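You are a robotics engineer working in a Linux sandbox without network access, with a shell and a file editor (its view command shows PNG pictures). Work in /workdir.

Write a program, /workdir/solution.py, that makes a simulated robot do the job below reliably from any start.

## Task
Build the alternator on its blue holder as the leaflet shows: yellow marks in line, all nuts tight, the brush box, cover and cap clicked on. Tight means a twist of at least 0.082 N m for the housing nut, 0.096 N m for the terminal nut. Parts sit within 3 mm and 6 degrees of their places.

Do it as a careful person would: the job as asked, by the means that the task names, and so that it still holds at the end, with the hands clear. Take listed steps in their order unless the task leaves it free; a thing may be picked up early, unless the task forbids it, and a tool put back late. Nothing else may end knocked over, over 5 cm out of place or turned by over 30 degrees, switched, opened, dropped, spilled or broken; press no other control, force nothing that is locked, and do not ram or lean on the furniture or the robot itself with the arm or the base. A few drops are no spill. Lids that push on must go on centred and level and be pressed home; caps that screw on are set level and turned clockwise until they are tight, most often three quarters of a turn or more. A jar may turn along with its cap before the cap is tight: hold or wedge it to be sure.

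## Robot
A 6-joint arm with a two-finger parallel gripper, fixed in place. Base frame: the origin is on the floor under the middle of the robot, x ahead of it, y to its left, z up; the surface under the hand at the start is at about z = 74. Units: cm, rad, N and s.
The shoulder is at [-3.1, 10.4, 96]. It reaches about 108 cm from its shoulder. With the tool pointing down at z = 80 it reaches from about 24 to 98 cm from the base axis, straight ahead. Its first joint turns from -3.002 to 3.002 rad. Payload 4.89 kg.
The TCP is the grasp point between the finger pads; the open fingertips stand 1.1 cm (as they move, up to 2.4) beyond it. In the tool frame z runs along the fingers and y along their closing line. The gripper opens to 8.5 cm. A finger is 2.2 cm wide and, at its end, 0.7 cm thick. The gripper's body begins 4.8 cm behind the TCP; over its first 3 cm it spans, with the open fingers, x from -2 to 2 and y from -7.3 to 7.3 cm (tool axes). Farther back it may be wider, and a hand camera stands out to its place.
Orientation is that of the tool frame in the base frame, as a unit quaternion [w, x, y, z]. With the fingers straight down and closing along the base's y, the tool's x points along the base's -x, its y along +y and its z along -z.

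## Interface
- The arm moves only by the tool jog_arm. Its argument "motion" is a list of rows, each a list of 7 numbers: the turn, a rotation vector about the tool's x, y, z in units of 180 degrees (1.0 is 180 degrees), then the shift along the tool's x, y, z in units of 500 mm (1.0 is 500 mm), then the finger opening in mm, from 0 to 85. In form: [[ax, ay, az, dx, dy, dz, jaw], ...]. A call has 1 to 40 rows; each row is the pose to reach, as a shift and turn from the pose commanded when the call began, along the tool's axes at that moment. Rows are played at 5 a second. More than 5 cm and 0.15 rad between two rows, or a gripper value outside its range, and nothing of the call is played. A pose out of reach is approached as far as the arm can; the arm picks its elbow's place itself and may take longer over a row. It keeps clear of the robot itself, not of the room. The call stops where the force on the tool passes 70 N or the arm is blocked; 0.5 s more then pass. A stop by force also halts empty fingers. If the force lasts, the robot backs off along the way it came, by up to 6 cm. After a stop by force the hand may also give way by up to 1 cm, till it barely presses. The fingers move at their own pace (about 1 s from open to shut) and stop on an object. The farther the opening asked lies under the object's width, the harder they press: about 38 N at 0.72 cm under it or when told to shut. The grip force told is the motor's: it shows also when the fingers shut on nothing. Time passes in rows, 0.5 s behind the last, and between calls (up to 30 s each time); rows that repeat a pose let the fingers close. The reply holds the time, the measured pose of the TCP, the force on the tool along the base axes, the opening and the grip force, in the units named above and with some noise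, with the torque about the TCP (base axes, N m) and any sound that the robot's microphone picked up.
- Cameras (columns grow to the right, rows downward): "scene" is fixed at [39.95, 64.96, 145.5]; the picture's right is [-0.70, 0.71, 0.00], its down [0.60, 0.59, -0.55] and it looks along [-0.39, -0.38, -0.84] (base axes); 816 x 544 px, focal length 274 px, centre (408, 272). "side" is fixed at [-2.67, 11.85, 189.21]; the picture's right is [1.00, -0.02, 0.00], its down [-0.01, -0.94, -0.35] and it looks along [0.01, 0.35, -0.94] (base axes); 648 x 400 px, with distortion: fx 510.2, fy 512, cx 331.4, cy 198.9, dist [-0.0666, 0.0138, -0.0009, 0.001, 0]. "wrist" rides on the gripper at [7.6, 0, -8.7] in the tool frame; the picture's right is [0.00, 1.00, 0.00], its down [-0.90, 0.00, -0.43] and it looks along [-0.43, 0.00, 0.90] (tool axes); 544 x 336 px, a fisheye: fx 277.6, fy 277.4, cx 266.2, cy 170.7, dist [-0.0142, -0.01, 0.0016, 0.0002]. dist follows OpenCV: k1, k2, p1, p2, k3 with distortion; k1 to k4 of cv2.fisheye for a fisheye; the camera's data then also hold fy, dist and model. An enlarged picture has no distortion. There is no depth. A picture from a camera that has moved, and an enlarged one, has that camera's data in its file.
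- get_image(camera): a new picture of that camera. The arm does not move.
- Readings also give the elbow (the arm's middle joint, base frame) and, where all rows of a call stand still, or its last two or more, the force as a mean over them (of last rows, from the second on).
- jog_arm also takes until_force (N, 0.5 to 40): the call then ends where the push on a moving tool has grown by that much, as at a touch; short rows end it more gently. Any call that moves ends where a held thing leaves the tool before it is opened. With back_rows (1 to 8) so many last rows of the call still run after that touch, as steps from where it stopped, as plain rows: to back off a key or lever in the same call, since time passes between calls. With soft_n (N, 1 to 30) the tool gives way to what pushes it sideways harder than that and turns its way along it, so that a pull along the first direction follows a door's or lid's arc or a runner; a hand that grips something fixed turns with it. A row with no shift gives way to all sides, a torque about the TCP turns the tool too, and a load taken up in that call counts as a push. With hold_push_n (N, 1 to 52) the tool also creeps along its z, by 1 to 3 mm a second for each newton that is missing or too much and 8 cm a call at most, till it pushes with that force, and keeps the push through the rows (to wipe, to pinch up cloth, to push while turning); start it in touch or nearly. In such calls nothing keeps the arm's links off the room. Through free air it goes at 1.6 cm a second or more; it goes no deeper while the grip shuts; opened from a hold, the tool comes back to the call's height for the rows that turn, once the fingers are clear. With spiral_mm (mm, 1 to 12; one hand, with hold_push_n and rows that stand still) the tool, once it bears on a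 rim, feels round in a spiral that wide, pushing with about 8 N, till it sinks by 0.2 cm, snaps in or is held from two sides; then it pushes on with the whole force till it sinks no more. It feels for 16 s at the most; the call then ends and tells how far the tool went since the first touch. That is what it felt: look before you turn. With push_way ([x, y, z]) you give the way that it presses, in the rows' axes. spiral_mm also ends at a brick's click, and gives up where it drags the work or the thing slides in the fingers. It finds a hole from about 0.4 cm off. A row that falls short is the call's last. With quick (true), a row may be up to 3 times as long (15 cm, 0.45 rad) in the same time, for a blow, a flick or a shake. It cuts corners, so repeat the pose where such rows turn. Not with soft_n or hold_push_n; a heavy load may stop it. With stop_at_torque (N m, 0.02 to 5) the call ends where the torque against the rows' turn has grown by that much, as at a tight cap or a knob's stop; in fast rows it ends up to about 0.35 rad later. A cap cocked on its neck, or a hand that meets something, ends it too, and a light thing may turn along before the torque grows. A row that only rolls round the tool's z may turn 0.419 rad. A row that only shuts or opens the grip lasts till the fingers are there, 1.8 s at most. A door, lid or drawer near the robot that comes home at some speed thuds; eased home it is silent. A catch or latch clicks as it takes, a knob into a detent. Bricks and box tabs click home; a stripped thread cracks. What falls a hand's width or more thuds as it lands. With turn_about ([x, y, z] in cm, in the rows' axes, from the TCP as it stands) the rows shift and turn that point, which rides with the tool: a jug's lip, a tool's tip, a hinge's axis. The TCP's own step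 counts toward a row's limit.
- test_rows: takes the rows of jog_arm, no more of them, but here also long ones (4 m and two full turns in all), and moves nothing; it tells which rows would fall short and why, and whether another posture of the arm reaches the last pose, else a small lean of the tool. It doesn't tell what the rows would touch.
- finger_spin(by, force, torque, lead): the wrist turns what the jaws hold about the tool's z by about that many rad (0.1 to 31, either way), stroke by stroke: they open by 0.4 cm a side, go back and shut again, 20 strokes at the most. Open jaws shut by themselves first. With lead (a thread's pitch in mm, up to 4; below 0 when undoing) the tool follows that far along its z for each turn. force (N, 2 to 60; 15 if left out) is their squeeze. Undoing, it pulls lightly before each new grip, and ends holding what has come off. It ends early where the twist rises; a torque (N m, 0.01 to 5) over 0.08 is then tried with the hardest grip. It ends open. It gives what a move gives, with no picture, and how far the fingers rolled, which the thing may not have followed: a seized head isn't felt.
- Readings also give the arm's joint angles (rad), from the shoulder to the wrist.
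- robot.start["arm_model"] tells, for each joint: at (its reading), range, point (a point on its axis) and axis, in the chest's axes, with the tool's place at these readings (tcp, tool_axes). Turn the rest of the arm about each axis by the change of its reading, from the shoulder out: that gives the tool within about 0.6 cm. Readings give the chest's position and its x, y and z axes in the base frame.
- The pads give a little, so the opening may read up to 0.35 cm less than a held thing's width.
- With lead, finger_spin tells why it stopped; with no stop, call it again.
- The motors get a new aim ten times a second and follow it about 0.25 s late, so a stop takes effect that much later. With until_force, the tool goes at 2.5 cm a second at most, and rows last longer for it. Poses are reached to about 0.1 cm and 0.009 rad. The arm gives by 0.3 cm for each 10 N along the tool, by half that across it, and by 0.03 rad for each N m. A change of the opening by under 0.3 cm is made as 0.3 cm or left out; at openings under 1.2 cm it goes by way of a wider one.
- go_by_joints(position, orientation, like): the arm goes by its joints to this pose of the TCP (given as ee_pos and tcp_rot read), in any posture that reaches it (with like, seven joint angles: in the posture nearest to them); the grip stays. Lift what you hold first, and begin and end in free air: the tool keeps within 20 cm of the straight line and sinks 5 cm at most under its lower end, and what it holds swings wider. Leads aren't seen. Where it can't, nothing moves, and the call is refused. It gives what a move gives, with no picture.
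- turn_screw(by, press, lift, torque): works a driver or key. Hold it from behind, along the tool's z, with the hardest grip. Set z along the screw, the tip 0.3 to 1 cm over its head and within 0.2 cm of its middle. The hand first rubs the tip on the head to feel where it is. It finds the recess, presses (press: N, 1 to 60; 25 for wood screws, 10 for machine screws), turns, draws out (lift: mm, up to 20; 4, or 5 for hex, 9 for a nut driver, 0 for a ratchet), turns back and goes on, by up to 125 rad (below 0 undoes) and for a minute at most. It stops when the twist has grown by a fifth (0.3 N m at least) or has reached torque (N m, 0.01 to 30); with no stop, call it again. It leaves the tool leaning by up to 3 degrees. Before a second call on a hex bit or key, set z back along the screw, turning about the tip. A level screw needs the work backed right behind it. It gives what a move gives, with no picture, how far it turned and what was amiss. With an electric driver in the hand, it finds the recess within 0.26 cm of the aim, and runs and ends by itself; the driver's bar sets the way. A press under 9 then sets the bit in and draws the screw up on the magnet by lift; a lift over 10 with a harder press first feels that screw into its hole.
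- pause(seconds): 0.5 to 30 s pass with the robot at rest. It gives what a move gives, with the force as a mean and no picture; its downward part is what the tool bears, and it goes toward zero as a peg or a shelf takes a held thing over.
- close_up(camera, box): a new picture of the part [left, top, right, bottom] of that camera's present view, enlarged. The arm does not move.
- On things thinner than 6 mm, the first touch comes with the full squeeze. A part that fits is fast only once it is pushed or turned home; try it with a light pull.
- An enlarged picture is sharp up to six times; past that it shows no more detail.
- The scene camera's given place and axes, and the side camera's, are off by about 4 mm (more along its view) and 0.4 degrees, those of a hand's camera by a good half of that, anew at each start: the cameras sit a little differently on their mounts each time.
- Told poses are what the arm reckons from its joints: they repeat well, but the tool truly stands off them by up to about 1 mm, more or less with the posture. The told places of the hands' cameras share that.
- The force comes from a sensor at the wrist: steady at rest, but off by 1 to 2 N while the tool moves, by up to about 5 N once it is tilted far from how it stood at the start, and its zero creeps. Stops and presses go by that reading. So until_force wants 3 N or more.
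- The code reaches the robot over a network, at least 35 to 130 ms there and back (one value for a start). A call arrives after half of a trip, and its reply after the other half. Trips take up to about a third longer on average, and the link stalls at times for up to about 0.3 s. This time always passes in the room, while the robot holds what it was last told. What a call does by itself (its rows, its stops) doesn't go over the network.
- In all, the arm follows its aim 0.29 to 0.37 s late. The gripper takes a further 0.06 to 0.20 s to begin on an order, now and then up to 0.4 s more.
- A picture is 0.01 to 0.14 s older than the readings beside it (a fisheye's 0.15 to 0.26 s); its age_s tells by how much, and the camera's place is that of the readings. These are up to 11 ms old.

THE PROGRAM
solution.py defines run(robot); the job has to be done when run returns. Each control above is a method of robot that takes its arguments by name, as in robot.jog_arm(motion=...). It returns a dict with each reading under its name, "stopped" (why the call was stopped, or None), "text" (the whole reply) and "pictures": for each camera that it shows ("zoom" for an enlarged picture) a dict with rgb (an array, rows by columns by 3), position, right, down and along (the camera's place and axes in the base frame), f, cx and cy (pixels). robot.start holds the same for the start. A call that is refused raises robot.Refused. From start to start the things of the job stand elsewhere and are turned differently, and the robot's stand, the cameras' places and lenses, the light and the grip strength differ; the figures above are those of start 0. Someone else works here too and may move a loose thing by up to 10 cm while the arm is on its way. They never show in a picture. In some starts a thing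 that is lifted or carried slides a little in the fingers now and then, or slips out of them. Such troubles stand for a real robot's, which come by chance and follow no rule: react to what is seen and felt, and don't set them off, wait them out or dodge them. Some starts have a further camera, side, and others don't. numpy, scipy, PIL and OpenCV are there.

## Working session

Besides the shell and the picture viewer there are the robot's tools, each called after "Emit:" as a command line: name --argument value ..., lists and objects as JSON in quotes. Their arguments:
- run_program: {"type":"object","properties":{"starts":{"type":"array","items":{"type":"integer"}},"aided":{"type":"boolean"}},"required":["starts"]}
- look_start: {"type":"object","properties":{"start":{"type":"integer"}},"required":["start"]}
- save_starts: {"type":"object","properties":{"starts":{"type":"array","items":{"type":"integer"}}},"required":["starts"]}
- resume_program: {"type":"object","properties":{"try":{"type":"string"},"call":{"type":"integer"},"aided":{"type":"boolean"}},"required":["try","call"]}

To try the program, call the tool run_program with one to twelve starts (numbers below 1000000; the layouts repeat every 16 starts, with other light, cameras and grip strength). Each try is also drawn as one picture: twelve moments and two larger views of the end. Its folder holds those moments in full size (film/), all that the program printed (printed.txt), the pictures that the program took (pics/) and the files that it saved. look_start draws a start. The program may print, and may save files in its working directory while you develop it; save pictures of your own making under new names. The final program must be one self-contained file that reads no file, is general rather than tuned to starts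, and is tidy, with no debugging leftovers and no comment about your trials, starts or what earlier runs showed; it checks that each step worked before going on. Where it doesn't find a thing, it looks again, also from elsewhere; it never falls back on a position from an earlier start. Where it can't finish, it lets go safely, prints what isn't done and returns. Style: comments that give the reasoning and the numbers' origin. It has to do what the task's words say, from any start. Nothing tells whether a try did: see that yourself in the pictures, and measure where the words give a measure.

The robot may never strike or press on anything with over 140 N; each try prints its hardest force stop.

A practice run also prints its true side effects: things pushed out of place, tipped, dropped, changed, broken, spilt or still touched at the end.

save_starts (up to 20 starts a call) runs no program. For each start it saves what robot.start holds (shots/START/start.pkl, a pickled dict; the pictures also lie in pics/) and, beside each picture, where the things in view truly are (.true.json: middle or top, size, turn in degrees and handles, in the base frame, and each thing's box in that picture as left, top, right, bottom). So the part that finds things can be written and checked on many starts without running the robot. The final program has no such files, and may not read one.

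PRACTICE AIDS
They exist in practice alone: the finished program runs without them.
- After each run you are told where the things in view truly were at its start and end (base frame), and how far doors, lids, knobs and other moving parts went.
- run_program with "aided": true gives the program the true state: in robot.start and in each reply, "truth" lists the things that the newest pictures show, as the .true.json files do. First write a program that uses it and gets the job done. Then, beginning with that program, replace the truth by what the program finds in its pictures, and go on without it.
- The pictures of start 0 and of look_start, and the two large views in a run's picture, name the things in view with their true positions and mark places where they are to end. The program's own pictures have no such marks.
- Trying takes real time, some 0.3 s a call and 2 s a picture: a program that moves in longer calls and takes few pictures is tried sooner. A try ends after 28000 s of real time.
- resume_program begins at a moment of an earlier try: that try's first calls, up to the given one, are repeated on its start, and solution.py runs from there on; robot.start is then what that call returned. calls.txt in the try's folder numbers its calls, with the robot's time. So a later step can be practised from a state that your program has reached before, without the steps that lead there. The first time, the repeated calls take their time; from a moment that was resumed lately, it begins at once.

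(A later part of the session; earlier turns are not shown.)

```bash
cd /workdir; cat src/f_scout.py
```

```text
# ------------------------------------------------------------------------------------------
# Scouting: the holder, the camera's true place, the parts and all else on the bench
# ------------------------------------------------------------------------------------------

SURVEY_HEIGHT = 34.0    # clear of the leaflet, which is 26 cm tall
LEAFLET_SAFE = 28.0


class Scout:
    """Arm and eye, with what they know of the bench."""

    def __init__(self, robot):
        self.robot = robot
        self.arm = Arm(robot)
        self.eye = Eye(robot, self.arm)
        self.bench = 74.0       # as the task tells, until the fingers have felt it
        self.holder = Part("holder")
        self.parts = [Part(name) for name in LOOKS for _ in range(4 if name == "housing nut" else 1)]
        # Columns for all that is no part of this job.  Until it is charted, it may be anywhere.
        self.others = np.array([[0.0, 0.0, 200.0, self.bench + LEAFLET_SAFE]])
        self.spots = self.wood = None
        self.held = self.in_hand = None     # the part in the fingers, and its pose in the tool frame

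    def standing(self, but=None):
        return [part for part in [self.holder] + self.parts if part.pose and part not in (but, self.held)]

    def columns(self, but=None):
        return np.vstack([self.others] + [part.columns() for part in self.standing(but)])

    def obstacles(self):
        """The columns, and the bench itself as one more, which may be passed a little nearer."""
        return np.vstack([self.columns(), [0.0, 0.0, 200.0, self.bench - 0.5]])

    def plan(self, goal, then=()):
        load = self.in_hand.out(self.held.shape.underside()) if self.held else np.zeros((0, 3))
        # What slides in the fingers sags, the more the farther it sticks out.
        load = np.vstack([load, load + np.outer(0.5 * np.linalg.norm(load[:, :2], axis=1), UP)])
        # Someone may have moved a loose part by 10 cm: long ways keep that far from the tall ones if they can.
        doubts = [[*part.pose.p[:2], 16.0, part.pose.p[2] + part.shape.height] for part in self.standing()
                  if part.shape.height > 8 and not part.built and norm((goal.p - self.arm.aim.p)[:2]) > 20]
        return (doubts and self.arm.plan(goal, np.vstack([self.obstacles(), doubts]), load, then)
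                or self.arm.plan(goal, self.obstacles(), load, then))

    def go(self, goal):
        self.arm.follow(self.plan(goal))

    def go_to_any(self, goals):
        """To the first of the goals that the arm has a way to.  Tells whether there was one."""
        for goal in goals:
            path = self.arm.reaches(goal) and self.plan(goal)
            if path:
                self.arm.follow(path)
                return True
        return False

    def drawn_back(self, hand, opening=WIDE_OPEN):
        """The hand, drawn back along its fingers until it is 2 cm clear of everything."""
        points, columns = hand_points(round(opening, 1), 1.5), self.obstacles()
        for _ in range(30):
            if lift_needed(hand.out(points), columns) < 0.05:
                break
            hand = hand @ Pose((0, 0, -1.0))
        return hand

    def find_holder(self):
        arm, pictures = self.arm, self.robot.start["pictures"]
        for swing in (0.7, -1.4, 0.7):
            for spot in itertools.islice(blue_spots(pictures, arm.shoulder, self.bench), 3):
                hand = arm.rolled(spot + SURVEY_HEIGHT * UP, 1.3)
                if self.go_to_any([hand.shifted(4 * hand.R[:, 0])]):
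                    view = self.eye.look(spot, 19)
                    score, pose = find(self.holder.shape, [view], spot, 8.0)
                    note("holder", self.holder, pose, view, score)  #D
                    if score > 0.6:
                        self.holder.pose = pose
                        return
            # The arm itself may have hidden it from the fixed cameras.
            self.go_to_any([self.lookout(55, arm.polar(arm.tool.p)[1] + swing, 0.0)])
            pictures = {name: self.robot.get_image(camera=name)["pictures"][name] for name in pictures}
        raise Trouble("the blue holder was not found")

    def lookout(self, radius, bearing, roll):
        foot = (self.arm.shoulder + radius * heading(bearing)) * [1, 1, 0]
        return self.arm.rolled(foot + (self.bench + SURVEY_HEIGHT) * UP, roll)

    def look_over(self, spots, roll):
        """Views of all those spots of the bench, from as few places as will do."""
        arm = self.arm
        middle = arm.polar(spots.mean(0))[1]
        hands = [self.lookout(r, middle + a, roll) for r in (49, 58, 67, 76) for a in np.arange(-1.0, 1.01, 0.1)]
        sees = np.array([self.eye.takes_in(hand, spots) for hand in hands])
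        chosen, todo = [], sees.any(0)
        while todo.sum() > 0.015 * len(spots):
            # Spots that few places show come first, or they would each need one of their own.
            best = np.argmax((sees[:, todo] / sees[:, todo].sum(0)).sum(1))
            chosen.append(hands[best])
            todo &= ~sees[best]
        chosen.sort(key=lambda hand: arm.polar(hand.p)[1])
        if chosen and norm(chosen[0].p - arm.tool.p) > norm(chosen[-1].p - arm.tool.p):
            chosen.reverse()
        arm.jaw, views = WIDE_OPEN, []
        for hand in chosen:
            r, bearing = arm.polar(hand.p)
            if self.go_to_any([hand, self.lookout(r + 8, bearing, roll)]):
                views += self.eye.look_around()
        for k, view in enumerate(views): dump(f"s{CALLS[0]:04d}_{k:02d}", view)  #D
        if not views:
            raise Trouble("the bench could not be looked over")
        return views

    def taken(self, but=None):
        """Circles in which no missing part need be looked for."""
        # The rotor's body stands high enough for a small part to lie beneath it.
        return np.vstack([[[*self.holder.pose.out([x, 0, 0])[:2], 5.4] for x in (-4, 0, 4)]]
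                         + [[[*part.pose.p[:2], 1.5]] if part.name == "rotor" else part.footprint(0.35)
                            for part in self.standing(but)])

    def read_bench(self, views):
        chart = Chart(views, self.holder.pose, self.spots, self.wood)
        for part in self.parts:
            part.pose = None
        for part in self.parts:
            _, part.pose = chart.pick(part.name, [part.shape], self.taken())
        known = np.vstack([self.taken()] + [part.footprint(1.2) for part in self.standing()])
        others = chart.obstacles(known)
        # Beyond the bench's front edge no wood shows either, but nothing stands there.
        self.others = others[np.linalg.norm(others[:, :2] - self.arm.shoulder[:2], axis=1) > 24]
        say("missing", [part.name for part in self.parts if not part.pose])  #D

    def survey(self):
        self.find_holder()
        # The kit is laid out within an arm's length of its holder.
        spots = self.holder.pose.out([(x, y, 0) for x in range(-45, 46, 3) for y in range(-28, 31, 3)])
        self.spots = spots[[24 < self.arm.polar(spot)[0] < 104 for spot in spots]]
        views = self.look_over(self.spots, 1.3)
        self.wood = wood_tint(views, self.spots)
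        self.read_bench(views)
        self.calibrate()
        for view in views:
            view.correct(self.eye.fix)
        self.read_bench(views)
        for part in self.parts:
            if not part.pose:       # if it stays hidden, it is looked for again when its turn comes
                self.search_on_bench(part, self.spots)

    def perched(self, part):
        """Whether it lies on something else than the bare bench.  The holder's plate is 0.57 cm thick."""
        return part.pose.p[2] > self.bench + 0.45 or part.pose.tilt > 0.06

    def look_from_sides(self, point, radius, height):
        """Two pictures of a place, from opposite sides."""
        arm, views = self.arm, []
        arm.jaw = WIDE_OPEN
        for roll in sorted((-1.4, 1.4), key=lambda roll: abs(roll - arm.roll(arm.tool))):
            hand = arm.rolled([*point[:2], height], roll)
            if self.go_to_any([self.drawn_back(hand.shifted(-back * hand.R[:, 0])) for back in (3, 6, 0)]):
                arm.rest()
                views.append(self.eye.look(point, radius))
        return views

    def search_on_things(self, part, last):
        """Looks for a part on whatever stands under the pose from which it fell.  Tells whether it lies there."""
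        size, columns = SHAPES[part.name].size, self.columns(but=part)
        under = columns[np.linalg.norm(columns[:, :2] - last.p[:2], axis=1) < columns[:, 2] + size + 2]
        top = min(under[:, 3].max(initial=0.0), last.p[2] + 0.3)
        if top < self.bench + 0.3:
            return False
        part.pose = Pose.level([*last.p[:2], top], last.yaw)
        views = self.look_from_sides(np.r_[last.p[:2], (top + self.bench) / 2 + 1], 7 + size, top + 7 + 1.5 * size)
        for k, view in enumerate(views): dump(f"p{CALLS[0]:04d}_{k}", view, part=part.name, last=(last.p, last.R), heights=(self.bench, top))  #D
        twins = [other.pose.p for other in self.standing(part) if other.name == part.name]
        found = []
        for radius, shape in itertools.product((2.5, 7.0), postures(part.name, SLANTED)):
            if all(score < 0.65 for score, *_ in found):
                fits = find_anyhow(shape, views, last, radius, (self.bench, top))
                found += [(score, pose, shape) for score, pose in fits if all(norm(pose.p - p) > 1.0 for p in twins)]
        score, pose, shape = max(found, key=lambda entry: entry[0], default=(0.0, None, None))
        for k, view in enumerate(views): pose and note(f"perch{k}", type("P", (), dict(name=part.name, shape=shape)), pose, view, score, quiet=k)  #D
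        if score < 0.35:
            return False
        views = self.look_from_sides(pose.out(shape.middle), size + 1.2, pose.p[2] + shape.height + 3 + 1.2 * size)
        if not views:
            return False
        shape = shape if pose.tilt > 0.7 or shape.tilt else SHAPES[part.name]
        score, pose = best_of(shape, [fit(shape, pose.raised(high), views, (0.2, 0.2, 0.3, 0.1, 0.1, 0.1))
                                      for high in (0.0, 0.25, -0.25)], views)
        # Most things come to rest level, and an outline says little about a tilt round its own axis.
        middle, levels = pose.out(shape.middle), []
        for posture, high in itertools.product(postures(part.name), (0.0, 0.25, -0.25)):
            foot = middle + (high - posture.middle[2]) * UP
            foot[2] = foot[2] if foot[2] > self.bench + 0.35 else self.bench
            levels.append((*find(posture, views, foot, 0.3 + norm(posture.middle[:2])), posture))
        say("levels", round(score, 2), round(pose.tilt, 2), shape.tilt, [(round(s, 2), round(p.p[2] - self.bench, 2), round(q.tilt, 2)) for s, p, q in levels])  #D
        score, pose, shape = max([(score - 0.05, pose, shape)] + levels, key=lambda entry: entry[0])
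        for k, view in enumerate(views): note(f"perchclose{k}", type("P", (), dict(name=part.name, shape=shape)), pose, view, score, quiet=k)  #D
        # The rings of the parts beneath lend a small outline up to 0.5 of false support, a large one far less.
        if score < (0.4 if size > 4 else 0.53):
            return False
        part.shape, part.pose = shape if shape.tilt else SHAPES[part.name], pose
        return True

    def search_on_bench(self, part, spots):
        """Looks for a part on those spots of the bench, from two sides.  Tells whether it lies there."""
        # A place that two close looks have refuted is not the part's, whatever it seems from afar.
        refuted = [[*p[:2], 1.5] for p in part.missed if sum(norm(p - q) < 1.5 for q in part.missed) > 1]
        taken, views = np.vstack([self.taken(but=part), *refuted]), []
        for roll in (-1.3, 1.3):
            views += self.look_over(spots, roll)
            shape, pose = Chart(views, self.holder.pose, spots, self.wood).pick(part.name, postures(part.name), taken)
            say("search", part.name, shape.tilt, pose and (pose.p, pose.yaw))  #D
            if pose:
                charted, part.shape, part.pose = not part.pose, shape, pose
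                if charted:     # as an unknown thing, which it is no longer
                    own = part.footprint(1.2)
                    self.others = self.others[(cdist(self.others[:, :2], own[:, :2]) > own[:, 2]).all(1)]
                return True
        return False

    def search_for(self, part):
        """Looks for a part that is not where it was: under that place, round it, then everywhere."""
        part.lost = True
        if part.pose:
            last, steps = part.pose, np.arange(-12.0, 12.1, 3.0)
            foot = last.p * [1, 1, 0] + self.bench * UP
            if self.perched(part) and self.search_on_things(part, last):
                return
            part.pose = Pose.level(foot, last.yaw)
            if self.search_on_bench(part, foot + [(x, y, 0) for x in steps for y in steps if math.hypot(x, y) < 13.5]):
                return
        if not (self.search_on_bench(part, self.spots) or self.search_on_things(part, self.holder.pose.raised(18))):
            raise GiveUp(f"the {part.name} was not found")

    def calibrate(self):
        """Finds the holder's exact pose, and how the camera really sits on the hand."""
        arm, holder = self.arm, self.holder
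        views = []
        # Opposite rolls tell the camera's offset, two heights its aim, two distances its roll.
        for roll, height, back in ((2.35, 12, 0), (0.8, 24, -4), (-0.8, 12, 4), (-2.35, 24, 2)):
            hand = arm.rolled(holder.pose.p + height * UP, roll)
            self.go(self.drawn_back(hand.shifted(hand.R[:, 0] * (back - 4))))
            arm.rest()
            views.append(self.eye.look(holder.pose.p + 3 * UP, 9.0))
        # Pictures do not tell the camera's height over the fingertips; a touch on the ring does.
        arm.jaw = 0.0
        around = np.vstack([self.columns(but=holder), holder.columns()[holder.columns()[:, 3] > self.bench + 3.7]])
        spots = [holder.pose @ hand_pose(3.48 * heading(a) + (3.52 + tip_reach(0)) * UP, yaw)
                 for a in every(PI / 4) for yaw in every(PI / 4)]
        spot = max(filter(arm.reaches, spots), key=lambda spot: gap(spot.out(hand_points(0.0)), around)
                   - 0.1 * abs(arm.roll(spot) - arm.roll(arm.tool)))
        self.go(spot.raised(2.0))
        if arm.feel(spot.raised(-1.0), 4.0, 0.15):
            raise GiveUp("the holder's ring was not felt")
        self.bench = holder.pose.p[2] + arm.tool.p[2] - spot.p[2]
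        arm.move(spot.raised(4.0))
        # Only its two unlike pins tell the holder's ends apart, so both ways round are tried.
        fits = []
        for flip in (0.0, PI):
            pose, fix = Pose.level([*holder.pose.p[:2], self.bench], holder.pose.yaw + flip), Pose()
            for view in views:
                view.correct(fix)
            for windows in ((0.8, 0.5, 0.3, 0.2, 0.12), (0.1, 0.07, 0.05, 0.04)):
                pose, fix = fit(holder.shape, pose, views, (1, 1, 0.01, 0.003, 0.003, 0.1), windows, fix=fix)
            fits.append((mean_support(holder.shape, pose, views), pose, fix))
        score, holder.pose, self.eye.fix = max(fits, key=lambda entry: entry[0])
        say("calibrated", [round(entry[0], 3) for entry in fits], holder.pose.p, holder.pose.yaw, self.eye.fix.p, rotvec(self.eye.fix.R))  #D
        if score < 0.5:
            raise GiveUp("the holder could not be measured")
```

```bash
cd /workdir; cat src/g_hand.py
```

```text
# ------------------------------------------------------------------------------------------
# Handling: taking a part, carrying it and setting it down
# ------------------------------------------------------------------------------------------

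class Gone(Trouble):
    """The part is not where it was."""


class Choice:
    """One way to take a part, and the hand's path from there if it has to be stood up."""

    def __init__(self, pose, grip, in_part, lean):
        self.pose = self.frame = pose       # the part's own pose, and the one for which the hand is set
        self.grip, self.lean = grip, lean
        self.hand, self.over = pose @ in_part, pose @ in_part.raised(1.5)
        self.wide = round(grip.width + grip.spare, 1)
        self.tipping = []


class Handler(Scout):
    def __init__(self, robot):
        super().__init__(robot)
        self.grip = self.in_camera = self.bias = self.held_support = None

    def look_at(self, part, pose, margin):
        return self.eye.look(pose.out(part.shape.middle), part.shape.size + margin)

    def finished(self):
        """The room that the alternator will take up."""
        return np.vstack([SHAPES[name].columns(self.holder.pose.raised(SEATS[name][0]))
                          for name in ("drive end housing", "slip ring housing", "cover")])

    def room(self, hand, points, columns):
        """How near hand and arm come to anything at a pose; below zero if the arm cannot take it."""
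        arm = self.arm
        # With its wrist nearer than 33 cm, the arm comes close to the robot's body.
        cramped = max(0.0, 33 - arm.polar(hand.out([0, 0, -24.2]))[0])
        points = hand.out(points)
        if not arm.reaches(hand) or cramped > 4 or points[:, 2].min() < self.bench + 0.05:
            return -1.0
        links = arm.links(hand)
        return min(gap(points, columns), gap(links, columns), links[:, 2].min() - self.bench - 1.0,
                   1.3 - 0.2 * cramped)

    def tipping(self, part, choice, columns):
        """The path on which the hand stands a toppled part up, and the room along it."""
        shape, then = part.shape, part.tipped()
        in_part = (choice.pose @ shape.rest).inverse() @ choice.hand
        points = hand_points(choice.wide, 1.5)
        clear = np.where(points[:, 2] < -2, 1.0, 0.15)      # of the bench, for knuckles and fingertips
        options = [(-1.0, [])]
        # The heavy rotor should pivot on its foot; where there is no room for that, the foot is dragged.
        for drag in (0.0, 0.5, 1.0):
            path = []
            for tilt in np.linspace(shape.tilt, then.tilt, 2 + int((shape.tilt - then.tilt) / 0.09))[1:]:
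                hand = choice.pose @ shape.leaning(tilt) @ in_part
                rise = max(0.25, (self.bench + clear - hand.out(points)[:, 2]).max())
                path.append(hand.shifted(drag * (choice.hand.p - hand.p) * [1, 1, 0] + rise * UP))
            stands = then.columns(path[-1] @ (then.rest @ in_part).inverse())
            # A small part falls by the last rise when it is let go; after more than 1.3 cm it might tumble.
            if rise < 1.3 and gap(np.c_[stands[:, :2], np.full(len(stands), self.bench)], columns) > 0.7:
                options.append((min(self.room(hand, points, columns) for hand in path[::-3]) - 0.2 * drag, path))
        return max(options, key=lambda option: option[0])

    def choices(self, part, seats=None, columns=None):
        """The ways to take a part, best first.  With seats: only those, from above, that can build it in."""
        arm, shape, perched, found = self.arm, part.shape, self.perched(part), []
        if seats and shape.tilt:
            return []
        columns = self.columns(but=part) if columns is None else columns
        loose = np.vstack([self.others] + [other.columns() for other in self.standing(part) if not other.built])
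        grips, leans = part.grips(), (0.0, 0.2, -0.2, 0.4, -0.4, 0.6, -0.6, 0.8, -0.8, 0.95)
        for grip in grips[:1] if seats else grips:
            for yaw, lean in itertools.product(grip.yaws, leans[:1] if seats else leans):
                in_part, points = grip.hand(yaw, lean), hand_points(round(grip.width + grip.spare, 1))
                if perched:     # then other things may also be in the way of the fingers' closing
                    points = np.vstack([points, hand_points(grip.width)])
                body = in_part.out(points[points[:, 2] < -2])       # knuckles and camera must clear the bench
                if part.in_the_way(grip, in_part.out(points)) or body[:, 2].min() < 1.5:
                    continue
                if seats and not any(arm.reaches(seat @ in_part) and gap((seat @ in_part).out(points), loose) > 0.5
                                     for seat in seats):
                    continue
                stand_ins = part.stand_ins() if perched and not seats and not lean else []
                for pose, flaw in [(pose, None) for pose in part.alike()] + stand_ins:
                    choice = Choice(pose, grip, in_part, lean)
                    if flaw is not None:
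                        choice.pose = part.pose
                    room = self.room(choice.hand, points, columns) if arm.reaches(choice.hand.raised(8)) else -1.0
                    bumps = part.bumps(choice.hand)
                    if room > (0.45 if seats else 0.1) and bumps < 2:
                        merit = room - 1.2 * abs(lean) - (flaw or 0.0)
                        # A hand that leans towards a toppled part's top leans the other way once that stands.
                        after = abs(shape.tilt - part.tipped().tilt - lean * math.cos(yaw))
                        tips = shape.tilt and after < 1.3 and not perched
                        further, path = self.tipping(part, choice, columns) if tips else (0, [])
                        if further > 0.1:
                            merit, choice.tipping = 3.0 + min(room, further) - 1.2 * max(abs(lean), after), path
                        merit -= bumps + 0.1 * abs(arm.roll(choice.hand) - arm.roll(arm.tool))
                        found.append((merit, choice))
        return [choice for _, choice in sorted(found, key=lambda entry: -entry[0])]

    def choose(self, part, seats):
        """The best way that the arm can get to, with the path to where the hand begins to feel its way in."""
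        for choice in self.choices(part, seats)[:4 if seats else 12]:
            stage = self.drawn_back(choice.over, choice.wide)
            self.arm.jaw = choice.wide
            path = self.plan(stage, then=[choice.hand] + choice.tipping)
            if path:
                return choice, path
        return None, None

    def inspect(self, part, hand):
        """Measures a loose part closely, with the hand turned as it will be to take it."""
        arm, shape, foot = self.arm, part.shape, part.pose.p * [1, 1, 0] + self.bench * UP
        arm.jaw = WIDE_OPEN
        # Seen from nearly straight above, an error in height does not shift the part.
        distance = 3.5 + 1.2 * shape.size + shape.height - shape.middle[2]
        turned = arm.rolled(hand.p, math.copysign(2.7, arm.roll(hand)), hand.R[:, 2])
        goals = [self.drawn_back(Pose(part.pose.out(shape.middle), R) @ Pose((-aside, 0, -distance)))
                 for R in (hand.R, turned.R) for aside in (6.5 - 0.5 * shape.size, 1.0, -2.0)]
        near = sorted(goals, key=lambda goal: norm(goal.p - hand.p) > distance + 12)
        if not self.go_to_any(near):
            raise GiveUp(f"the arm cannot get to the {part.name}")
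        arm.rest()
        views = [self.look_at(part, part.pose, 1.5)]
        score, pose = find(shape, views, foot, 1.5)
        note("look", part, pose, views[0], score)  #D
        # Upright, a small part's outline fits by 0.9 or more; the rotor's, with its claws, by about 0.65.
        if part.name in TOPPLED and (part.lost or shape.tilt or score < (0.56 if part.name == "rotor" else 0.75)):
            # A second view, from a little aside, tells how it lies.
            if self.go_to_any([self.drawn_back(arm.aim @ Pose((0, aside, 0))) for aside in (4.5, -4.5)]):
                arm.rest()
                views.append(self.look_at(part, part.pose, 1.5))
            score, pose, shape = max(((*find(shape, views, foot, 1.5), shape) for shape in postures(part.name)),
                                     key=lambda entry: entry[0])
            note(f"look2_{shape.tilt:.1f}", type("P", (), dict(name=part.name, shape=shape)), pose, views[-1], score)  #D
        if score < 0.5:
            part.missed.append(part.pose.p)
            raise Gone(f"the {part.name} is not where it was")
        part.shape, part.pose = shape, pose

    def take(self, part, seats=None):
        """Takes a part up, and turns it upright if it has toppled.  Returns the way it did, if there was one."""
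        arm = self.arm
        choice, path = self.choose(part, seats)
        perched = self.perched(part)    # then it has just been measured from two sides
        for _ in range(2 * bool(choice and not perched)):
            self.inspect(part, choice.hand)
            choice, path = self.choose(part, seats)
            if not choice or not seats or abs(arm.roll(choice.hand) - arm.roll(arm.tool)) < 0.6:
                break
        if not choice:
            return None
        grip, hand, stage = choice.grip, choice.hand, path[-1]
        arm.follow(path)
        if not (arm.feel(choice.over, 6.0, 0.5) if choice.lean else True) or not arm.feel(hand, 6.0, 0.45):
            part.bumped.append(hand)
            arm.move(stage, 1.0)
            raise Trouble(f"the fingers touched something at the {part.name}")
        arm.fingers(grip.width - HARD_GRIP)
        say("gripped", part.name, arm.opening, arm.force, arm.tool.p - hand.p, "lean", choice.lean)  #D
        # The pads give a little; on nothing, the fingers would shut by all that was asked.
        if not -0.4 < arm.opening - grip.width < 0.25 + abs(choice.lean):
            part.bumped.append(hand)
            arm.fingers(max(choice.wide, arm.opening + 0.6))
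            arm.move(stage, 1.5)
            raise Trouble(f"the fingers did not get the {part.name}")
        view = self.look_at(part, choice.pose, 0.6)
        slack = (0.04, 0.2, part.shape.on_bench[2] / 2, 0.005, 0.005, 0.05)     # the fingers have centred it
        pose = fit(part.shape, choice.pose, [view], slack, axes=arm.tool.R)
        note("grip", part, pose, view, support(part.shape, pose, view), arm.tool.inverse() @ choice.pose, arm.tool.inverse() @ pose)  #D
        if choice.tipping:
            part.shape, pose = part.tipped(), pose @ part.shape.rest @ part.tipped().rest.inverse()
        # Left free, the fit settles a hair beside the true pose.  It will do the same in later pictures.
        seen = fit_held(part.shape, pose, view)
        self.held, self.grip, self.bias = part, grip, seen.inverse() @ pose
        self.note_hold(seen, view)
        if perched:
            # It may be cocked on a stud or in a bore, so it is levelled as it begins to rise.
            level = Pose.level(choice.frame.p + (0.8 + part.shape.size * pose.tilt / 2) * UP, choice.frame.yaw)
            arm.follow(arm.line(arm.aim, level @ choice.frame.inverse() @ hand, 0.3, 0.04))
            underside = (arm.aim @ self.in_hand).out(part.shape.underside())
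            arm.move(arm.aim.raised(lift_needed(underside, self.columns())), 1.0)
        else:
            arm.follow(choice.tipping or arm.line(arm.aim, choice.over, 0.6) + arm.line(choice.over, stage, 1.5))
        if not self.holding():
            raise Trouble(f"the {part.name} did not come along")
        return choice

    def holding(self):
        return self.held and self.arm.opening > self.grip.width - 0.5

    def note_hold(self, seen, view):
        self.in_hand, self.in_camera = self.arm.tool.inverse() @ seen @ self.bias, view.camera.inverse() @ seen
        self.held_support = support(self.held.shape, seen, view)

    def check_hand(self):
        """Looks whether the held part has slid, and measures it anew.  Tells whether it had."""
        view = self.look_at(self.held, self.arm.tool @ self.in_hand, 1.0)
        old = view.camera @ self.in_camera
        score, pose = find_held(self.held.shape, old, view, self.held_support)
        note("hand", self.held, pose, view, score, view.tool.inverse() @ old, view.tool.inverse() @ pose)  #D
        if score < 0.6 * self.held_support:
            raise Trouble(f"the {self.held.name} no longer sits as it did in the fingers")
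        self.note_hold(pose, view)
        return pose is not old

    def hand_for(self, seat):
        return seat @ self.in_hand.inverse()

    def depth(self, seat):
        """How far the held part still stands over a seat."""
        return (self.arm.tool @ self.in_hand).p[2] - seat.p[2]

    def let_go(self, spare=None):
        self.held.pose, self.held = self.arm.tool @ self.in_hand, None
        self.arm.fingers(self.grip.width + (spare or self.grip.spare))

    def withdraw(self):
        """Straight up, clear of everything."""
        self.arm.move(self.drawn_back(self.arm.aim.raised(1.5), self.arm.jaw), 1.5)

    def free_places(self, part):
        """Level poses on the bench within easy reach, with room all round, the nearest first."""
        arm = self.arm
        columns = np.vstack([self.columns(but=part), self.finished()])
        spots = self.spots[[42 < arm.polar(spot)[0] < 80 for spot in self.spots]]
        room = (cdist(spots[:, :2], columns[:, :2]) - columns[:, 2]).min(1) - min(part.shape.size, 6.0)
        here = arm.tool @ self.in_hand
        for k in np.argsort(0.05 * np.linalg.norm(spots - here.p, axis=1) - np.minimum(room, 6.0))[:6]:
            swing = arm.polar(spots[k])[1] - arm.polar(here.p)[1]
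            for extra in (0.0, 0.8, -0.8, 1.6, -1.6):
                yield Pose.level([*spots[k, :2], self.bench], here.yaw + swing + extra)

    def stand(self, place):
        """Lowers the held part on to the bench beneath it and lets go.  Tells whether it got there."""
        arm, part = self.arm, self.held
        arm.rest()
        with contextlib.suppress(Trouble):
            self.check_hand()
        hand = self.hand_for(place)
        arm.move(hand.raised(1.6), 0.7)
        arm.feel(hand.raised(-0.5), 4.0, 0.2)
        say("set down", part.name, place.p, self.depth(place))  #D
        if self.depth(place) > 1.4:
            arm.move(hand.raised(4.0), 1.0)
            return False
        self.let_go()
        part.pose = Pose.level([*part.pose.p[:2], self.bench], part.pose.yaw)
        self.withdraw()
        return True

    def set_down(self, seats=None):
        """Sets the held part down in a free place where it can be stood up, or taken for those seats."""
        part = self.held
        for place in self.free_places(part):
            hand, part.pose = self.hand_for(place), place
            if self.room(hand.raised(1.0), hand_points(round(self.arm.opening + 1.5, 1)), self.columns()) < 0.5:
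                continue
            if part.shape.tilt and not any(choice.tipping for choice in self.choices(part)):
                continue
            if seats and not part.shape.tilt and not self.choices(part, seats):
                continue
            if self.go_to_any([hand.raised(3.0)]) and self.stand(place):
                return
        raise GiveUp(f"there is no place to set the {part.name} down")

    def shift(self, part, seats):
        """Stands a toppled part up, or brings a part from an awkward place to a free one."""
        choice = self.take(part)
        if not choice:
            # So awkward a place is more likely a false find, and is not tried again.
            part.missed += 2 * [part.pose.p]
            raise Gone(f"the fingers cannot get at what seems to be the {part.name}")
        here = self.arm.tool @ self.in_hand
        if not (choice.tipping and self.stand(Pose.level([*here.p[:2], self.bench], here.yaw))):
            self.set_down(seats)
```

```bash
cd /workdir; cat src/h_job.py
```

```text
# ------------------------------------------------------------------------------------------
# The job
# ------------------------------------------------------------------------------------------

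SEATED = 0.22           # of the 3 mm that a part may be off
CLICKS = ("brush box", "cover", "cap")
PITCH = 0.125
FLAT = PI / 3           # from one flat of a nut to the next
STUD_TIP = Shape(0.06, 0).ring(0.2, 0.0).wall(0.283, -1.2, -0.2).solid(0.283, -1.5, -0.1)
STUD_TOP, TERMINAL_TOP = 13.4, 18.47
NUT_PLAY = 0.8          # the fingers open this much wider than a nut, to pass its corners
TIGHT = {"housing nut": 0.082, "terminal nut": 0.096}       # N m, as the task asks
TWIST_MARGIN = 0.07     # a reading errs by 0.012 N m, and the thread's own friction is 0.01
SNUG = 0.09             # while the hand rolls, the reading's noise reaches 0.05


class Builder(Handler):
    def __init__(self, robot):
        super().__init__(robot)
        self.stack = None       # the frame in which the seats lie

    def part(self, name):
        """The loose part of that name that is nearest to the hand."""
        loose = [part for part in self.parts if part.name == name and not part.built]
        return min(loose, key=lambda part: norm(part.pose.p - self.arm.tool.p) if part.pose else math.inf)

    def seats(self, name, at=None):
        height, place, yaws, _ = SEATS[name]
        at = place if at is None else at
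        if yaws is None:
            # A nut is set on with the hand as far back as it may roll, for a long first stroke.
            p = self.stack.out([*at, height])
            return [Pose.level(p, hand_yaw(self.arm.rolled(p, self.sweep(at)[0])) - PI / 2)]
        return [self.stack @ Pose.level((*at, height), yaw) for yaw in yaws]

    def sweep(self, at):
        """How far the hand may roll either way at a nut."""
        way = TERMINAL - at
        if not 0.1 < norm(way) < 4.0:
            return -2.65, 2.65
        # Beside the terminal stud, only the hand's narrow side clears it, and by 30 degrees at most.
        p, yaw = self.stack.out([*at, 15.0]), self.stack.yaw + math.atan2(way[1], way[0])
        middle = min((self.arm.roll(hand_pose(p, yaw + flip)) for flip in (0, PI)), key=abs)
        return middle - FLAT / 2, middle + FLAT / 2

    def hemmed_in(self, part, seats):
        """Whether a part stands where the alternator will, or so near that it could not be taken then."""
        finished, own = self.finished(), part.columns()
        near = (cdist(own[:, :2], finished[:, :2]) - own[:, 2:3] - finished[:, 2]).min()
        # The hand that puts in the first parts needs 5 cm beside the housing, below the rotor's top.
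        return near < (5.0 if SHAPES[part.name].height > 8 else 1.0) or near < 20 and not self.choices(
            part, seats, np.vstack([self.columns(but=part), finished]))

    def make_room(self):
        """Moves the parts aside that are hemmed in.  One that has toppled is first stood up."""
        for name in list(SEATS)[1:]:
            seats = self.seats(name, STUDS[0] if name == "housing nut" else None)
            for part in 2 * [part for part in self.standing() if part.name == name]:
                if self.hemmed_in(part, seats):
                    say("make room", name)  #D
                    self.persist(part, functools.partial(self.shift, part, seats))

    def persist(self, part, step):
        """Does a step, and after a trouble sorts things out and does it again."""
        last = None
        for _ in range(7):
            try:
                if last:
                    self.recover(part, last)
                if not part.pose:
                    self.search_for(part)
                return step()
            except Trouble as trouble:
                print(f"Trying again: {trouble}.")
                last = trouble
        raise GiveUp(f"the {part.name} would not go in")

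    def recover(self, part, trouble):
        arm = self.arm
        arm.rest(1.0)
        if self.holding():
            self.put_back()
        elif self.held:
            self.let_go()
            self.withdraw()
            self.search_for(part)
        else:
            arm.fingers(max(arm.jaw, arm.opening + NUT_PLAY * part.built))
            self.withdraw()
            if isinstance(trouble, Gone) or part.pose and self.perched(part) and not part.built:
                self.search_for(part)

    def put_back(self):
        """Draws the held part off the stack, if it is there, and stands it on the bench."""
        arm = self.arm
        if norm((arm.tool.p - self.holder.pose.p)[:2]) < 7:
            height, _, _, above = SEATS[self.held.name]
            arm.move(arm.aim.raised(max(0.0, above - self.depth(self.holder.pose.raised(height)))), 1.0)
        self.set_down()

    def fetch(self, part, seats):
        """Takes a part so that it can be built in.  If need be, it is first moved or stood up."""
        for _ in range(6):
            if self.take(part, seats):
                return
            self.shift(part, seats)
        raise GiveUp(f"the fingers cannot get at the {part.name}")

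    def bring(self, part, seats):
        """Fetches a part and holds it over the handiest of its like seats."""
        arm, above = self.arm, SEATS[part.name][3]
        arm.snapped = False
        self.fetch(part, seats)
        loose = np.vstack([self.others] + [other.columns() for other in self.standing() if not other.built])

        def merit(seat):
            hand = self.hand_for(seat)
            return (arm.reaches(hand), min(gap(hand.out(hand_points(round(arm.opening + 1.5, 1))), loose), 1.5)
                    - 0.1 * abs(arm.roll(hand) - arm.roll(arm.tool)))

        seat = max(seats, key=merit)
        self.go(self.hand_for(seat).raised(above + 1.0))
        arm.rest()
        self.check_hand()
        arm.move(self.hand_for(seat).raised(above), 0.5)
        return seat

    def sight(self, seat, at, height):
        """Shifts a seat by as much as the stud under the held part stands off its place."""
        tip = Pose(self.stack.out([*at, height]))
        view = self.eye.look(tip.p - 0.5 * UP, 1.5)
        seen = fit(STUD_TIP, tip, [view], (0.15, 0.15, 0.01, 0, 0, 0))
        note("stud", type("P", (), dict(name="stud", shape=STUD_TIP)), seen, view, support(STUD_TIP, seen, view), tip, seen)  #D
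        if support(STUD_TIP, seen, view) > 0.5 and norm(seen.p - tip.p) < 0.3:
            seat = seat.shifted((seen.p - tip.p) * [1, 1, 0])
        self.arm.move(self.hand_for(seat).raised(height - self.stack.into(seat.p)[2] + 0.5), 0.5)
        return seat

    def lower(self, seat, short=0.0):
        """Lowers the held part until it rests, at most `short` over the seat."""
        arm = self.arm
        arm.feel(self.hand_for(seat).raised(-0.4), 6.0, 0.3)
        st(self, "lowered", seat)  #D
        # It may have slid on the way down, and a click cannot be undone.
        if self.depth(seat) > short + SEATED or self.held.name in CLICKS:
            with contextlib.suppress(Trouble):
                if self.check_hand():
                    arm.move(self.hand_for(seat).raised(self.depth(seat) + 0.4), 0.3)
                    arm.feel(self.hand_for(seat).raised(-0.4), 6.0, 0.3)
                    st(self, "lowered again", seat)  #D
        if self.depth(seat) > short + SEATED:
            arm.press(10.0, spiral_mm=3)
            st(self, "spiral", seat)  #D
            arm.feel(arm.aim.raised(-self.depth(seat) - 0.4), 6.0, 0.3)
            st(self, "lowered", seat)  #D
        if self.depth(seat) > short + SEATED:
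            raise Trouble(f"the {self.held.name} stopped {self.depth(seat):.1f} cm short of its seat")

    def push(self, part, seat, force):
        """Presses on the part's middle with the shut fingers.  Tells how far it then stood over its seat."""
        arm = self.arm
        top = max(z for x, y, _, z in part.shape.bulk if x == y == 0)
        hand = Pose(seat.p + (top + tip_reach(0)) * UP, hand_pose(seat.p, hand_yaw(arm.tool)).R)
        arm.move(hand.raised(2.0), 1.0)
        arm.fingers(0.0)
        arm.feel(hand.raised(-0.4), 4.0, 0.2)
        arm.press(force, 8)
        st(self, "pushed"); say("   over seat", arm.tool.p[2] - hand.p[2], arm.heard)  #D
        over = arm.tool.p[2] - hand.p[2]
        arm.move(hand.raised(2.0), 1.0)
        return over

    def measure(self, part, seat):
        """Looks at a part on the stack from two places.  Tells how well its outline then fits."""
        arm, views = self.arm, []
        self.withdraw()
        arm.jaw = WIDE_OPEN
        hand = hand_pose(seat.p + (part.shape.height + 4.5 + 1.2 * part.shape.size) * UP, hand_yaw(arm.tool))
        for back in (3, -5):
            self.go(self.drawn_back(hand.shifted(back * hand.R[:, 0])))
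            arm.rest()
            views.append(self.look_at(part, seat, 1.2))
        # A fit that begins at the seat could latch on to the wrong edges of a part that stands high.
        slack = (0.1, 0.1, 0.3, 0.02, 0.02, 0.03)
        poses = [fit(part.shape, seat.raised(high), views, slack) for high in (0.0, 0.3, 0.6, 0.9)]
        scores = [mean_support(part.shape, pose, views) for pose in poses]
        best = int(np.argmax(np.array(scores) + [0.05, 0, 0, 0]))
        pose = part.pose = poses[best]
        for k, view in enumerate(views): note(f"ver{k}", part, pose, view, support(part.shape, pose, view), quiet=True)  #D
        say("CONFIRM", part.name, self.holder.pose.into(pose.p), "off", pose.p - seat.p, f"tilt {pose.tilt:.3f} yaw {wrap(pose.yaw - seat.yaw):.3f} sup", np.array(scores))  #D
        return scores[best]

    def confirm(self, part, seat):
        """Checks that a part sits within the 3 mm and 6 degrees allowed."""
        score, pose = self.measure(part, seat), part.pose
        off = pose.p - seat.p
        if score < 0.25 or norm(off[:2]) > 0.3 or abs(off[2]) > 0.33 or norm(rotvec(pose.R @ seat.R.T)) > 0.1:
            raise Trouble(f"the {part.name} does not sit right")
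        part.built = True

    def set_in(self, part, short=0.0):
        """Brings a part to rest at most `short` over its seat.  One that has fallen in by itself stays there."""
        seats, grip = self.seats(part.name), GRIPS[part.name][0]
        homes = [seat for seat in seats if norm((part.pose.p - seat.p)[:2]) < 0.25
                 and -0.3 < part.pose.p[2] - seat.p[2] < short + SEATED and part.pose.tilt + part.shape.tilt < 0.08
                 and (not part.shape.period or abs(wrap(part.pose.yaw - seat.yaw)) < 0.1)]
        for seat in homes:
            if self.go_to_any([self.drawn_back(seat @ grip.hand(yaw)) for yaw in grip.yaws]):
                return seat
        seat = self.bring(part, seats)
        if part.name in ("rectifier", "bush", "cap"):
            seat = self.sight(seat, TERMINAL, TERMINAL_TOP)
        self.lower(seat, short)
        return seat

    def lay(self, part):
        """A part that goes in by its weight."""
        # The outer finger meets the housing's rim just before the stator is home.
        seat = self.set_in(part, 0.25 * (part.name == "stator"))
        if self.held:
            self.let_go()
        self.confirm(part, seat)
        if part.name == "slip ring housing":
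            # It has a millimetre of play on the studs, and carries all that follows.
            self.stack = Pose.level([*part.pose.p[:2], self.bench], part.pose.yaw)

    def sink(self, part):
        """The large bearing: the fingers meet its seat's rim 0.75 cm before it is home."""
        seat = self.set_in(part, 0.75)
        if self.held:
            self.let_go(0.6)
        if self.push(part, seat, 15.0) > SEATED:
            part.pose = seat.raised(1.0)
            raise Trouble(f"the {part.name} is cocked in its seat")
        self.confirm(part, seat)

    def click(self, part):
        """A part that snaps on."""
        arm = self.arm
        seat = self.set_in(part, 0.5)
        if self.held:
            arm.press(20.0, 8)
            st(self, "pressed", seat)  #D
            arm.move(arm.aim.raised(0.03 * arm.force[2]))
            self.let_go(0.8)
        for force in (35.0, 50.0):      # the cover takes about 28 N
            if not arm.snapped:
                self.push(part, seat, force)
        if not arm.snapped:
            raise Trouble(f"the {part.name} did not click")
        self.confirm(part, seat)

    def nut_hand(self, nut):
        """The hand on two of a nut's flats, rolled back as far as it may be."""
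        grip = GRIPS[nut.name][0]
        hand = Pose.level(nut.pose.p, nut.pose.yaw) @ grip.hand(grip.yaws[0])
        low = self.sweep(nut.stud)[0] - 0.1
        return self.arm.rolled(hand.p, low + (self.arm.roll(hand) - low) % FLAT)

    def get_onto(self, nut):
        """Lowers the open fingers round a nut on its stud."""
        hand = self.nut_hand(nut)
        self.arm.jaw = GRIPS[nut.name][0].width + NUT_PLAY
        self.go(self.drawn_back(hand, self.arm.jaw))
        if not self.arm.feel(hand, 6.0, 0.45):
            raise Trouble(f"the fingers touched something at the {nut.name}")

    def regrip(self, nut):
        arm, width = self.arm, GRIPS[nut.name][0].width
        if not arm.regrip(self.nut_hand(nut), width + NUT_PLAY, width - HARD_GRIP) or arm.opening < width - 0.4:
            raise Trouble(f"the fingers lost the {nut.name}")

    def turn_nut(self, nut, angle, **how):
        """One stroke, of that angle at most.  Tells whether it went all the way."""
        arm = self.arm
        start = arm.roll(arm.tool)
        through = arm.stroke(min(angle, self.sweep(nut.stud)[1] - arm.roll(arm.aim)), **how)
        z = nut.pose.p[2] - PITCH * (arm.roll(arm.tool) - start) / (2 * PI)
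        nut.pose = Pose.level([*nut.pose.p[:2], max(z, self.bench + SEATS[nut.name][0])], hand_yaw(arm.tool) - PI / 2)
        say(f"  stroke {arm.roll(arm.tool) - start:.2f} z {z - self.bench:.3f} w {arm.opening} F", arm.force, "T", arm.torque[2], arm.stopped[:40], arm.heard)  #D
        return through

    def start_nut(self, nut, stud):
        """Sets a nut on a stud and gives it a first turn, with a light push so that the thread takes."""
        top = TERMINAL_TOP if nut.name == "terminal nut" else STUD_TOP
        seat = self.sight(self.bring(nut, self.seats(nut.name, stud)), stud, top)
        # It slips over the stud's point and rests on the thread, 0.65 cm below the tip.
        self.lower(seat, top - 0.6 - SEATS[nut.name][0])
        nut.pose, nut.stud, nut.built, self.held = seat.raised(self.depth(seat)), stud, True, None
        self.turn_nut(nut, 2 * PI, hold_push_n=4.0)

    def run_down(self, nut):
        """Turns a nut until it bears on its seat."""
        arm, floor = self.arm, self.bench + SEATS[nut.name][0]
        if norm(arm.tool.p - self.nut_hand(nut).p) > 0.6:
            self.get_onto(nut)
        low, high = self.sweep(nut.stud)
        turns, bears = (nut.pose.p[2] - floor) / PITCH + 2, False
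        for _ in range(math.ceil(turns * 2 * PI / (high - low))):
            self.regrip(nut)
            bears = not self.turn_nut(nut, 2 * PI, stop_at_torque=SNUG) and nut.pose.p[2] < floor + 0.2
            if bears:
                break
        if not self.leave_nut(nut) or not bears:
            raise Trouble(f"the {nut.name} is not down yet")

    def leave_nut(self, nut):
        """Lets go of a nut and measures it.  Tells whether it is down on its seat."""
        axis, floor = nut.pose.p[:2], self.bench + SEATS[nut.name][0]
        self.arm.fingers(GRIPS[nut.name][0].width + NUT_PLAY)
        self.measure(nut, nut.pose)
        # The stud, as the nut was set on it, tells the axis better than these pictures do.
        nut.pose = Pose.level([*axis, max(floor, nut.pose.p[2] - 0.04)], nut.pose.yaw)
        return nut.pose.p[2] < floor + SEATED

    def tighten(self, nut):
        """Turns a nut on in small steps, until it stands the twist that makes it tight.  Tells how far it went."""
        arm, width, wanted = self.arm, GRIPS[nut.name][0].width, TIGHT[nut.name] + TWIST_MARGIN
        self.get_onto(nut)
        zero = 0.0
        for _ in range(3):
            arm.rest()
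            zero += arm.torque[2] / 3
        arm.fingers(width - HARD_GRIP)
        twists, turned = [0.0], 0.0
        while turned < 2 * PI:
            if arm.roll(arm.aim) > self.sweep(nut.stud)[1] - 0.05:
                self.regrip(nut)
            # On a nut that stands fast the twist grows by up to 0.8 N m a radian, so no step overshoots.
            step = max(0.05, 1.2 * (wanted - twists[-1]))
            self.turn_nut(nut, step)
            twists.append(arm.torque[2] - zero)
            turned += step
            # Where the flats have prised the fingers this far apart, they are about to slip over the corners.
            if min(twists[-2:]) > wanted or arm.opening > 1.1 * width and twists[-1] > wanted - TWIST_MARGIN / 2:
                say("tight", nut.name, zero, np.array(twists), turned)  #D
                nut.tight = True
                break
        if not self.leave_nut(nut) or not nut.tight:
            nut.tight = False
            raise Trouble(f"the {nut.name} is not tight yet")
        return turned

    def fasten(self, name, studs):
        """All the nuts of a kind are run down before any is made tight."""
        nuts = []
        for stud in studs:
            nut = self.part(name)
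            self.persist(nut, functools.partial(self.start_nut, nut, stud))
            self.persist(nut, functools.partial(self.run_down, nut))
            nuts.append(nut)
            checkpoint(self, name)  #D
        # A nut that still goes a good way draws the housing down, and may slacken those before it.
        for _ in range(3):
            turned = [self.persist(nut, functools.partial(self.tighten, nut)) for nut in nuts]
            if max(turned[1:], default=0.0) < 0.8:
                break

    def build(self):
        try:
            self.survey()
        except Trouble as trouble:
            print(f"Looking again: {trouble}.")
            self.withdraw()
            self.survey()
        self.stack, self.holder.built = self.holder.pose, True
        checkpoint(self, "survey")  #D
        self.make_room()
        self.assemble(SEATS)

    def assemble(self, names):
        for name in names:
            if name == "housing nut":
                self.fasten(name, [STUDS[k] for k in (0, 2, 1, 3)])     # crosswise
            elif name == "terminal nut":
                self.fasten(name, [TERMINAL])
            else:
                step = self.click if name in CLICKS else self.sink if name == "large bearing" else self.lay
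                part = self.part(name)
                self.persist(part, functools.partial(step, part))
            print(f"Done: {name}.")
            checkpoint(self, name)  #D

    def undone(self):
        return [part.name + (" (not tight)" if part.built else "") for part in self.parts
                if not part.built or part.name in TIGHT and not part.tight]

    def leave(self):
        """Sets down what the hand still holds, and takes the hand clear."""
        with contextlib.suppress(Trouble, GiveUp, self.robot.Refused):
            if self.held:
                self.put_back()
        with contextlib.suppress(Trouble, self.robot.Refused):
            if not self.held:
                self.arm.fingers(max(self.arm.jaw, self.arm.opening + 0.6))
            self.withdraw()
            self.arm.move(self.arm.aim.raised(5.0))


def run(robot):
    robot = Spy(robot)  #D
    builder = Builder(robot)
    try:
        builder.build()
        print("The alternator is built.")
    except (Trouble, GiveUp, robot.Refused) as reason:
        print(f"Stopped, as {reason}.  Not done: {', '.join(builder.undone())}.")
    builder.leave()
```

```bash
cd /workdir; cat dev/r8.py; cat dev/dbg.py; ls runs | tail -20
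```

```text
import random
TRUE = {"stator": "wound stator", "rotor": "small rotor", "sleeve": "bearing sleeve", "rectifier": "small rectifier", "regulator": "blue regulator", "bush": "terminal bush", "cover": "end cover", "cap": "terminal cap"}
def tell(w, part):
    r = w.robot.get_image(camera="wrist"); t = r.get("truth") or []; t = t["things"] if isinstance(t, dict) else t
    say("TRUE", [{k: v for k, v in x.items() if k in ("centre", "tilt", "yaw", "turn", "foot_top_z")} for x in t if x["name"] == TRUE.get(part.name, part.name)])
def flip(w, part, then):
    arm, now = w.arm, part.shape
    width, point = TOPPLED_GRIPS[part.name]
    cols, pts, options = w.columns(but=part), hand_points(round(width + 1.6, 1), 1.5), []
    for pose in part.alike():
        own = pose @ now.rest
        axis = own.R @ then.rest.R.T @ [0, 1, 0]
        c = own.out(point)
        F = Pose.level([*c[:2], w.bench], math.atan2(axis[1], axis[0]) - PI / 2)
        for yaw, lean in ((0, -0.78), (PI, 0.78)):
            grip = Grip(width, max(0.15, c[2] - w.bench - 1.0), spare=1.6)
            hand = F @ grip.hand(yaw, lean)
            path = [Pose(c + 3 * UP, turn(a * axis)) @ Pose(-c) @ hand for a in np.linspace(0, PI / 2, 18)]
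            room = min(w.room(h, pts, cols) for h in [hand, path[8], path[-1].raised(-1.5)])
            options.append((room, hand, path, grip, F))
    for room, hand, path, grip, F in sorted(options, key=lambda o: -o[0])[:5]:
        if room < 0.2: break
        arm.jaw = width + 1.6
        stage = w.drawn_back(hand.raised(1.5), arm.jaw)
        p = w.plan(stage, then=[hand] + path)
        if not p: continue
        arm.follow(p); arm.feel(hand.raised(1.5), 6.0, 0.5); arm.feel(hand, 6.0, 0.45); arm.fingers(width - HARD_GRIP)
        arm.move(path[0], 1.0); arm.follow(path); arm.feel(arm.aim.raised(-5), 4.0, 0.25); arm.fingers(width + 1.6)
        part.shape, part.pose, part.lost = then, F, True
        w.withdraw(); say("FLIPPED", part.name, then.tilt); tell(w, part)
        w.inspect(part, arm.rolled(F.p + UP, 0.5))
        say("SEEN", part.name, part.shape.tilt)
        return True
    return False
def run(robot):
    robot = Spy(robot)
    w = Builder(robot)
    w.survey(); w.stack, w.holder.built = w.holder.pose, True
    for name in ("sleeve", "regulator", "brush box", "bush", "cap"):
        part = w.part(name); last = TOPPLED[name][-1]
        try:
            for k in range(2):
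                w.persist(part, functools.partial(w.shift, part, None)) if k or not 42 < w.arm.polar(part.pose.p)[0] < 75 else None
                w.inspect(part, w.arm.rolled(part.pose.p + UP, 0.5))
                if flip(w, part, last.halfway): break
            if part.shape.tilt and part.shape.tilt < 2:
                flip(w, part, Toppled(part.shape.upright, PI, part.shape.spin))
            say("RECOVER", name, part.shape.tilt); part.shape = SHAPES[name]
            w.search_for(part)
            w.persist(part, functools.partial(w.fetch, part, w.seats(name)))
            say("FETCHED", name); tell(w, part)
            w.set_down()
        except (Trouble, GiveUp, robot.Refused) as reason:
            say("FAILED", name, reason); w.leave()
    w.leave()
import pickle, base64, zlib, time
np.set_printoptions(suppress=True, precision=3, linewidth=160)
CALLS = [0]
T = [0.0]
def say(*a):
    print(f"[{CALLS[0]} {T[0]:.0f}s]", *[round(x, 3) if isinstance(x, float) else x for x in a], file=open("log.txt", "a"))
def note(tag, part, pose, view, score, a=None, b=None, quiet=False):
    extra = ""
    if a is not None:
        extra = f"d={b.p - a.p} r={rotvec(b.R @ a.R.T)}"
    if not quiet: say(tag, part.name, pose.p, round(pose.yaw, 3), f"tilt {pose.tilt:.3f} sup {score:.2f}", extra)
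    im = view.rgb.copy()
    pts, _, _ = visible_edges(part.shape, pose, view)
    for u in view.project(pts):
        cv2.circle(im, (int(round(u[0] * 8)), int(round(u[1] * 8))), 8, (0, 255, 0), -1, cv2.LINE_AA, 3)
    name = f"v{CALLS[0]:04d}_{tag}_{part.name.replace(' ', '')}"
    cv2.imwrite(name + ".jpg", im[::-1, ::-1, ::-1])
    dump(name, view, pose=(pose.p, pose.R), part=part.name)
def dump(name, view, **kw):
    pickle.dump(dict(jpg=cv2.imencode(".png", view.rgb)[1], f=view.f, centre=view.centre, told=(view.told.p, view.told.R), camera=(view.camera.p, view.camera.R),
                     tool=view.tool and (view.tool.p, view.tool.R), opening=view.opening, **kw), open(name + ".pk", "wb"))
def snap(w, tag, point, radius):
    v = w.eye.look(point, radius); cv2.imwrite(f"v{CALLS[0]:04d}_{tag}.jpg", v.rgb[::-1, ::-1, ::-1]); dump(f"v{CALLS[0]:04d}_{tag}", v); return v
class Spy:
    def __init__(self, robot):
        self._r, self.start, self.Refused = robot, robot.start, robot.Refused
    def __getattr__(self, name):
        f = getattr(self._r, name)
        def call(**kw):
            r = f(**kw); CALLS[0] += 1; T[0] = r.get("time", T[0]); self.last = r
            with open("trace.pk", "ab") as h: pickle.dump((CALLS[0], name, kw, {k: v for k, v in r.items() if k not in ("pictures", "truth")}), h)
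            for line in r["text"].split("\n"):
                if "sound" in line.lower() or "hear" in line.lower(): say("SOUND", line)
            return r
        return call
def flat(o):
    if isinstance(o, Pose): return ("Pose", o.p.tolist(), o.R.tolist())
    if isinstance(o, np.ndarray): return ("arr", o.tolist(), o.shape)
    if isinstance(o, dict): return {k: flat(v) for k, v in o.items()}
    if isinstance(o, (list, tuple)): return [flat(v) for v in o]
    if isinstance(o, np.floating): return float(o)
    return o
def unflat(o):
    if isinstance(o, tuple) and o and o[0] == "Pose": return Pose(o[1], o[2])
    if isinstance(o, tuple) and o and o[0] == "arr": return np.array(o[1]).reshape(o[2])
    if isinstance(o, dict): return {k: unflat(v) for k, v in o.items()}
    if isinstance(o, list): return [unflat(v) for v in o]
    return o
def checkpoint(w, tag):
    w.arm.rest()
    skip = ("robot", "rng", "arm", "eye", "parts", "holder", "held", "shape", "grip")
    own = lambda o: flat({k: v for k, v in vars(o).items() if k not in skip})
    state = dict(w=own(w), arm=own(w.arm), eye=own(w.eye), parts=[own(p) for p in w.parts], calls=CALLS[0], holder=own(w.holder),
                 held=w.parts.index(w.held) if w.held else None, grip=GRIPS[w.held.name].index(w.grip) if w.held else None)
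    open(f"state_{CALLS[0]:04d}_{tag.replace(' ', '')}.txt", "w").write(repr(state))
def restore(cls, robot, state):
    state = unflat(state)
    w = cls.__new__(cls); w.__dict__.update(state["w"]); w.robot = robot
    w.arm = Arm.__new__(Arm); w.arm.__dict__.update(state["arm"]); w.arm.robot = robot
    w.eye = Eye.__new__(Eye); w.eye.__dict__.update(state["eye"]); w.eye.robot = robot; w.eye.arm = w.arm
    def make(d):
        p = Part(d["name"]); p.__dict__.update(d); return p
    w.parts = [make(d) for d in state["parts"]]
    w.holder = w.parts.pop(state["holder"]) if isinstance(state["holder"], int) else make(state["holder"])
    w.held = None if state["held"] is None else w.parts[state["held"]]
    w.grip = w.held and GRIPS[w.held.name][state["grip"]]
    CALLS[0] = state["calls"]; w.arm.snapped = False; w.arm.read(robot.start)
    return w
def st(w, tag, seat=None):
    a = w.arm
    say(tag, "depth %.3f" % w.depth(seat) if seat and w.held else "", "tips %.3f" % (a.tool.p[2] - tip_reach(a.opening) - w.bench), "F", a.force, "T", a.torque, "w", a.opening, a.stopped[:30], a.heard)
def B(w, name): return next(p for p in w.parts if p.name == name and p.built)
def true_of(robot, name):
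    t = robot.get_image(camera="wrist").get("truth")
    t = t["things"] if isinstance(t, dict) else t
    return [(x["centre"], x.get("turn")) for x in t or [] if name in x["name"]]


040_start114
040_start115
041_start116
041_start117
041_start118
041_start119
041_start120
041_start121
041_start122
041_start123
041_start124
041_start125
041_start126
041_start127
042_start127
043_start127
044_start60
044_start61
044_start62
044_start63
```

```bash
cd /workdir; cut -c1-220 runs/044_start60/log.txt | head -150
```

```text
cut: runs/044_start60/log.txt: No such file or directory
```

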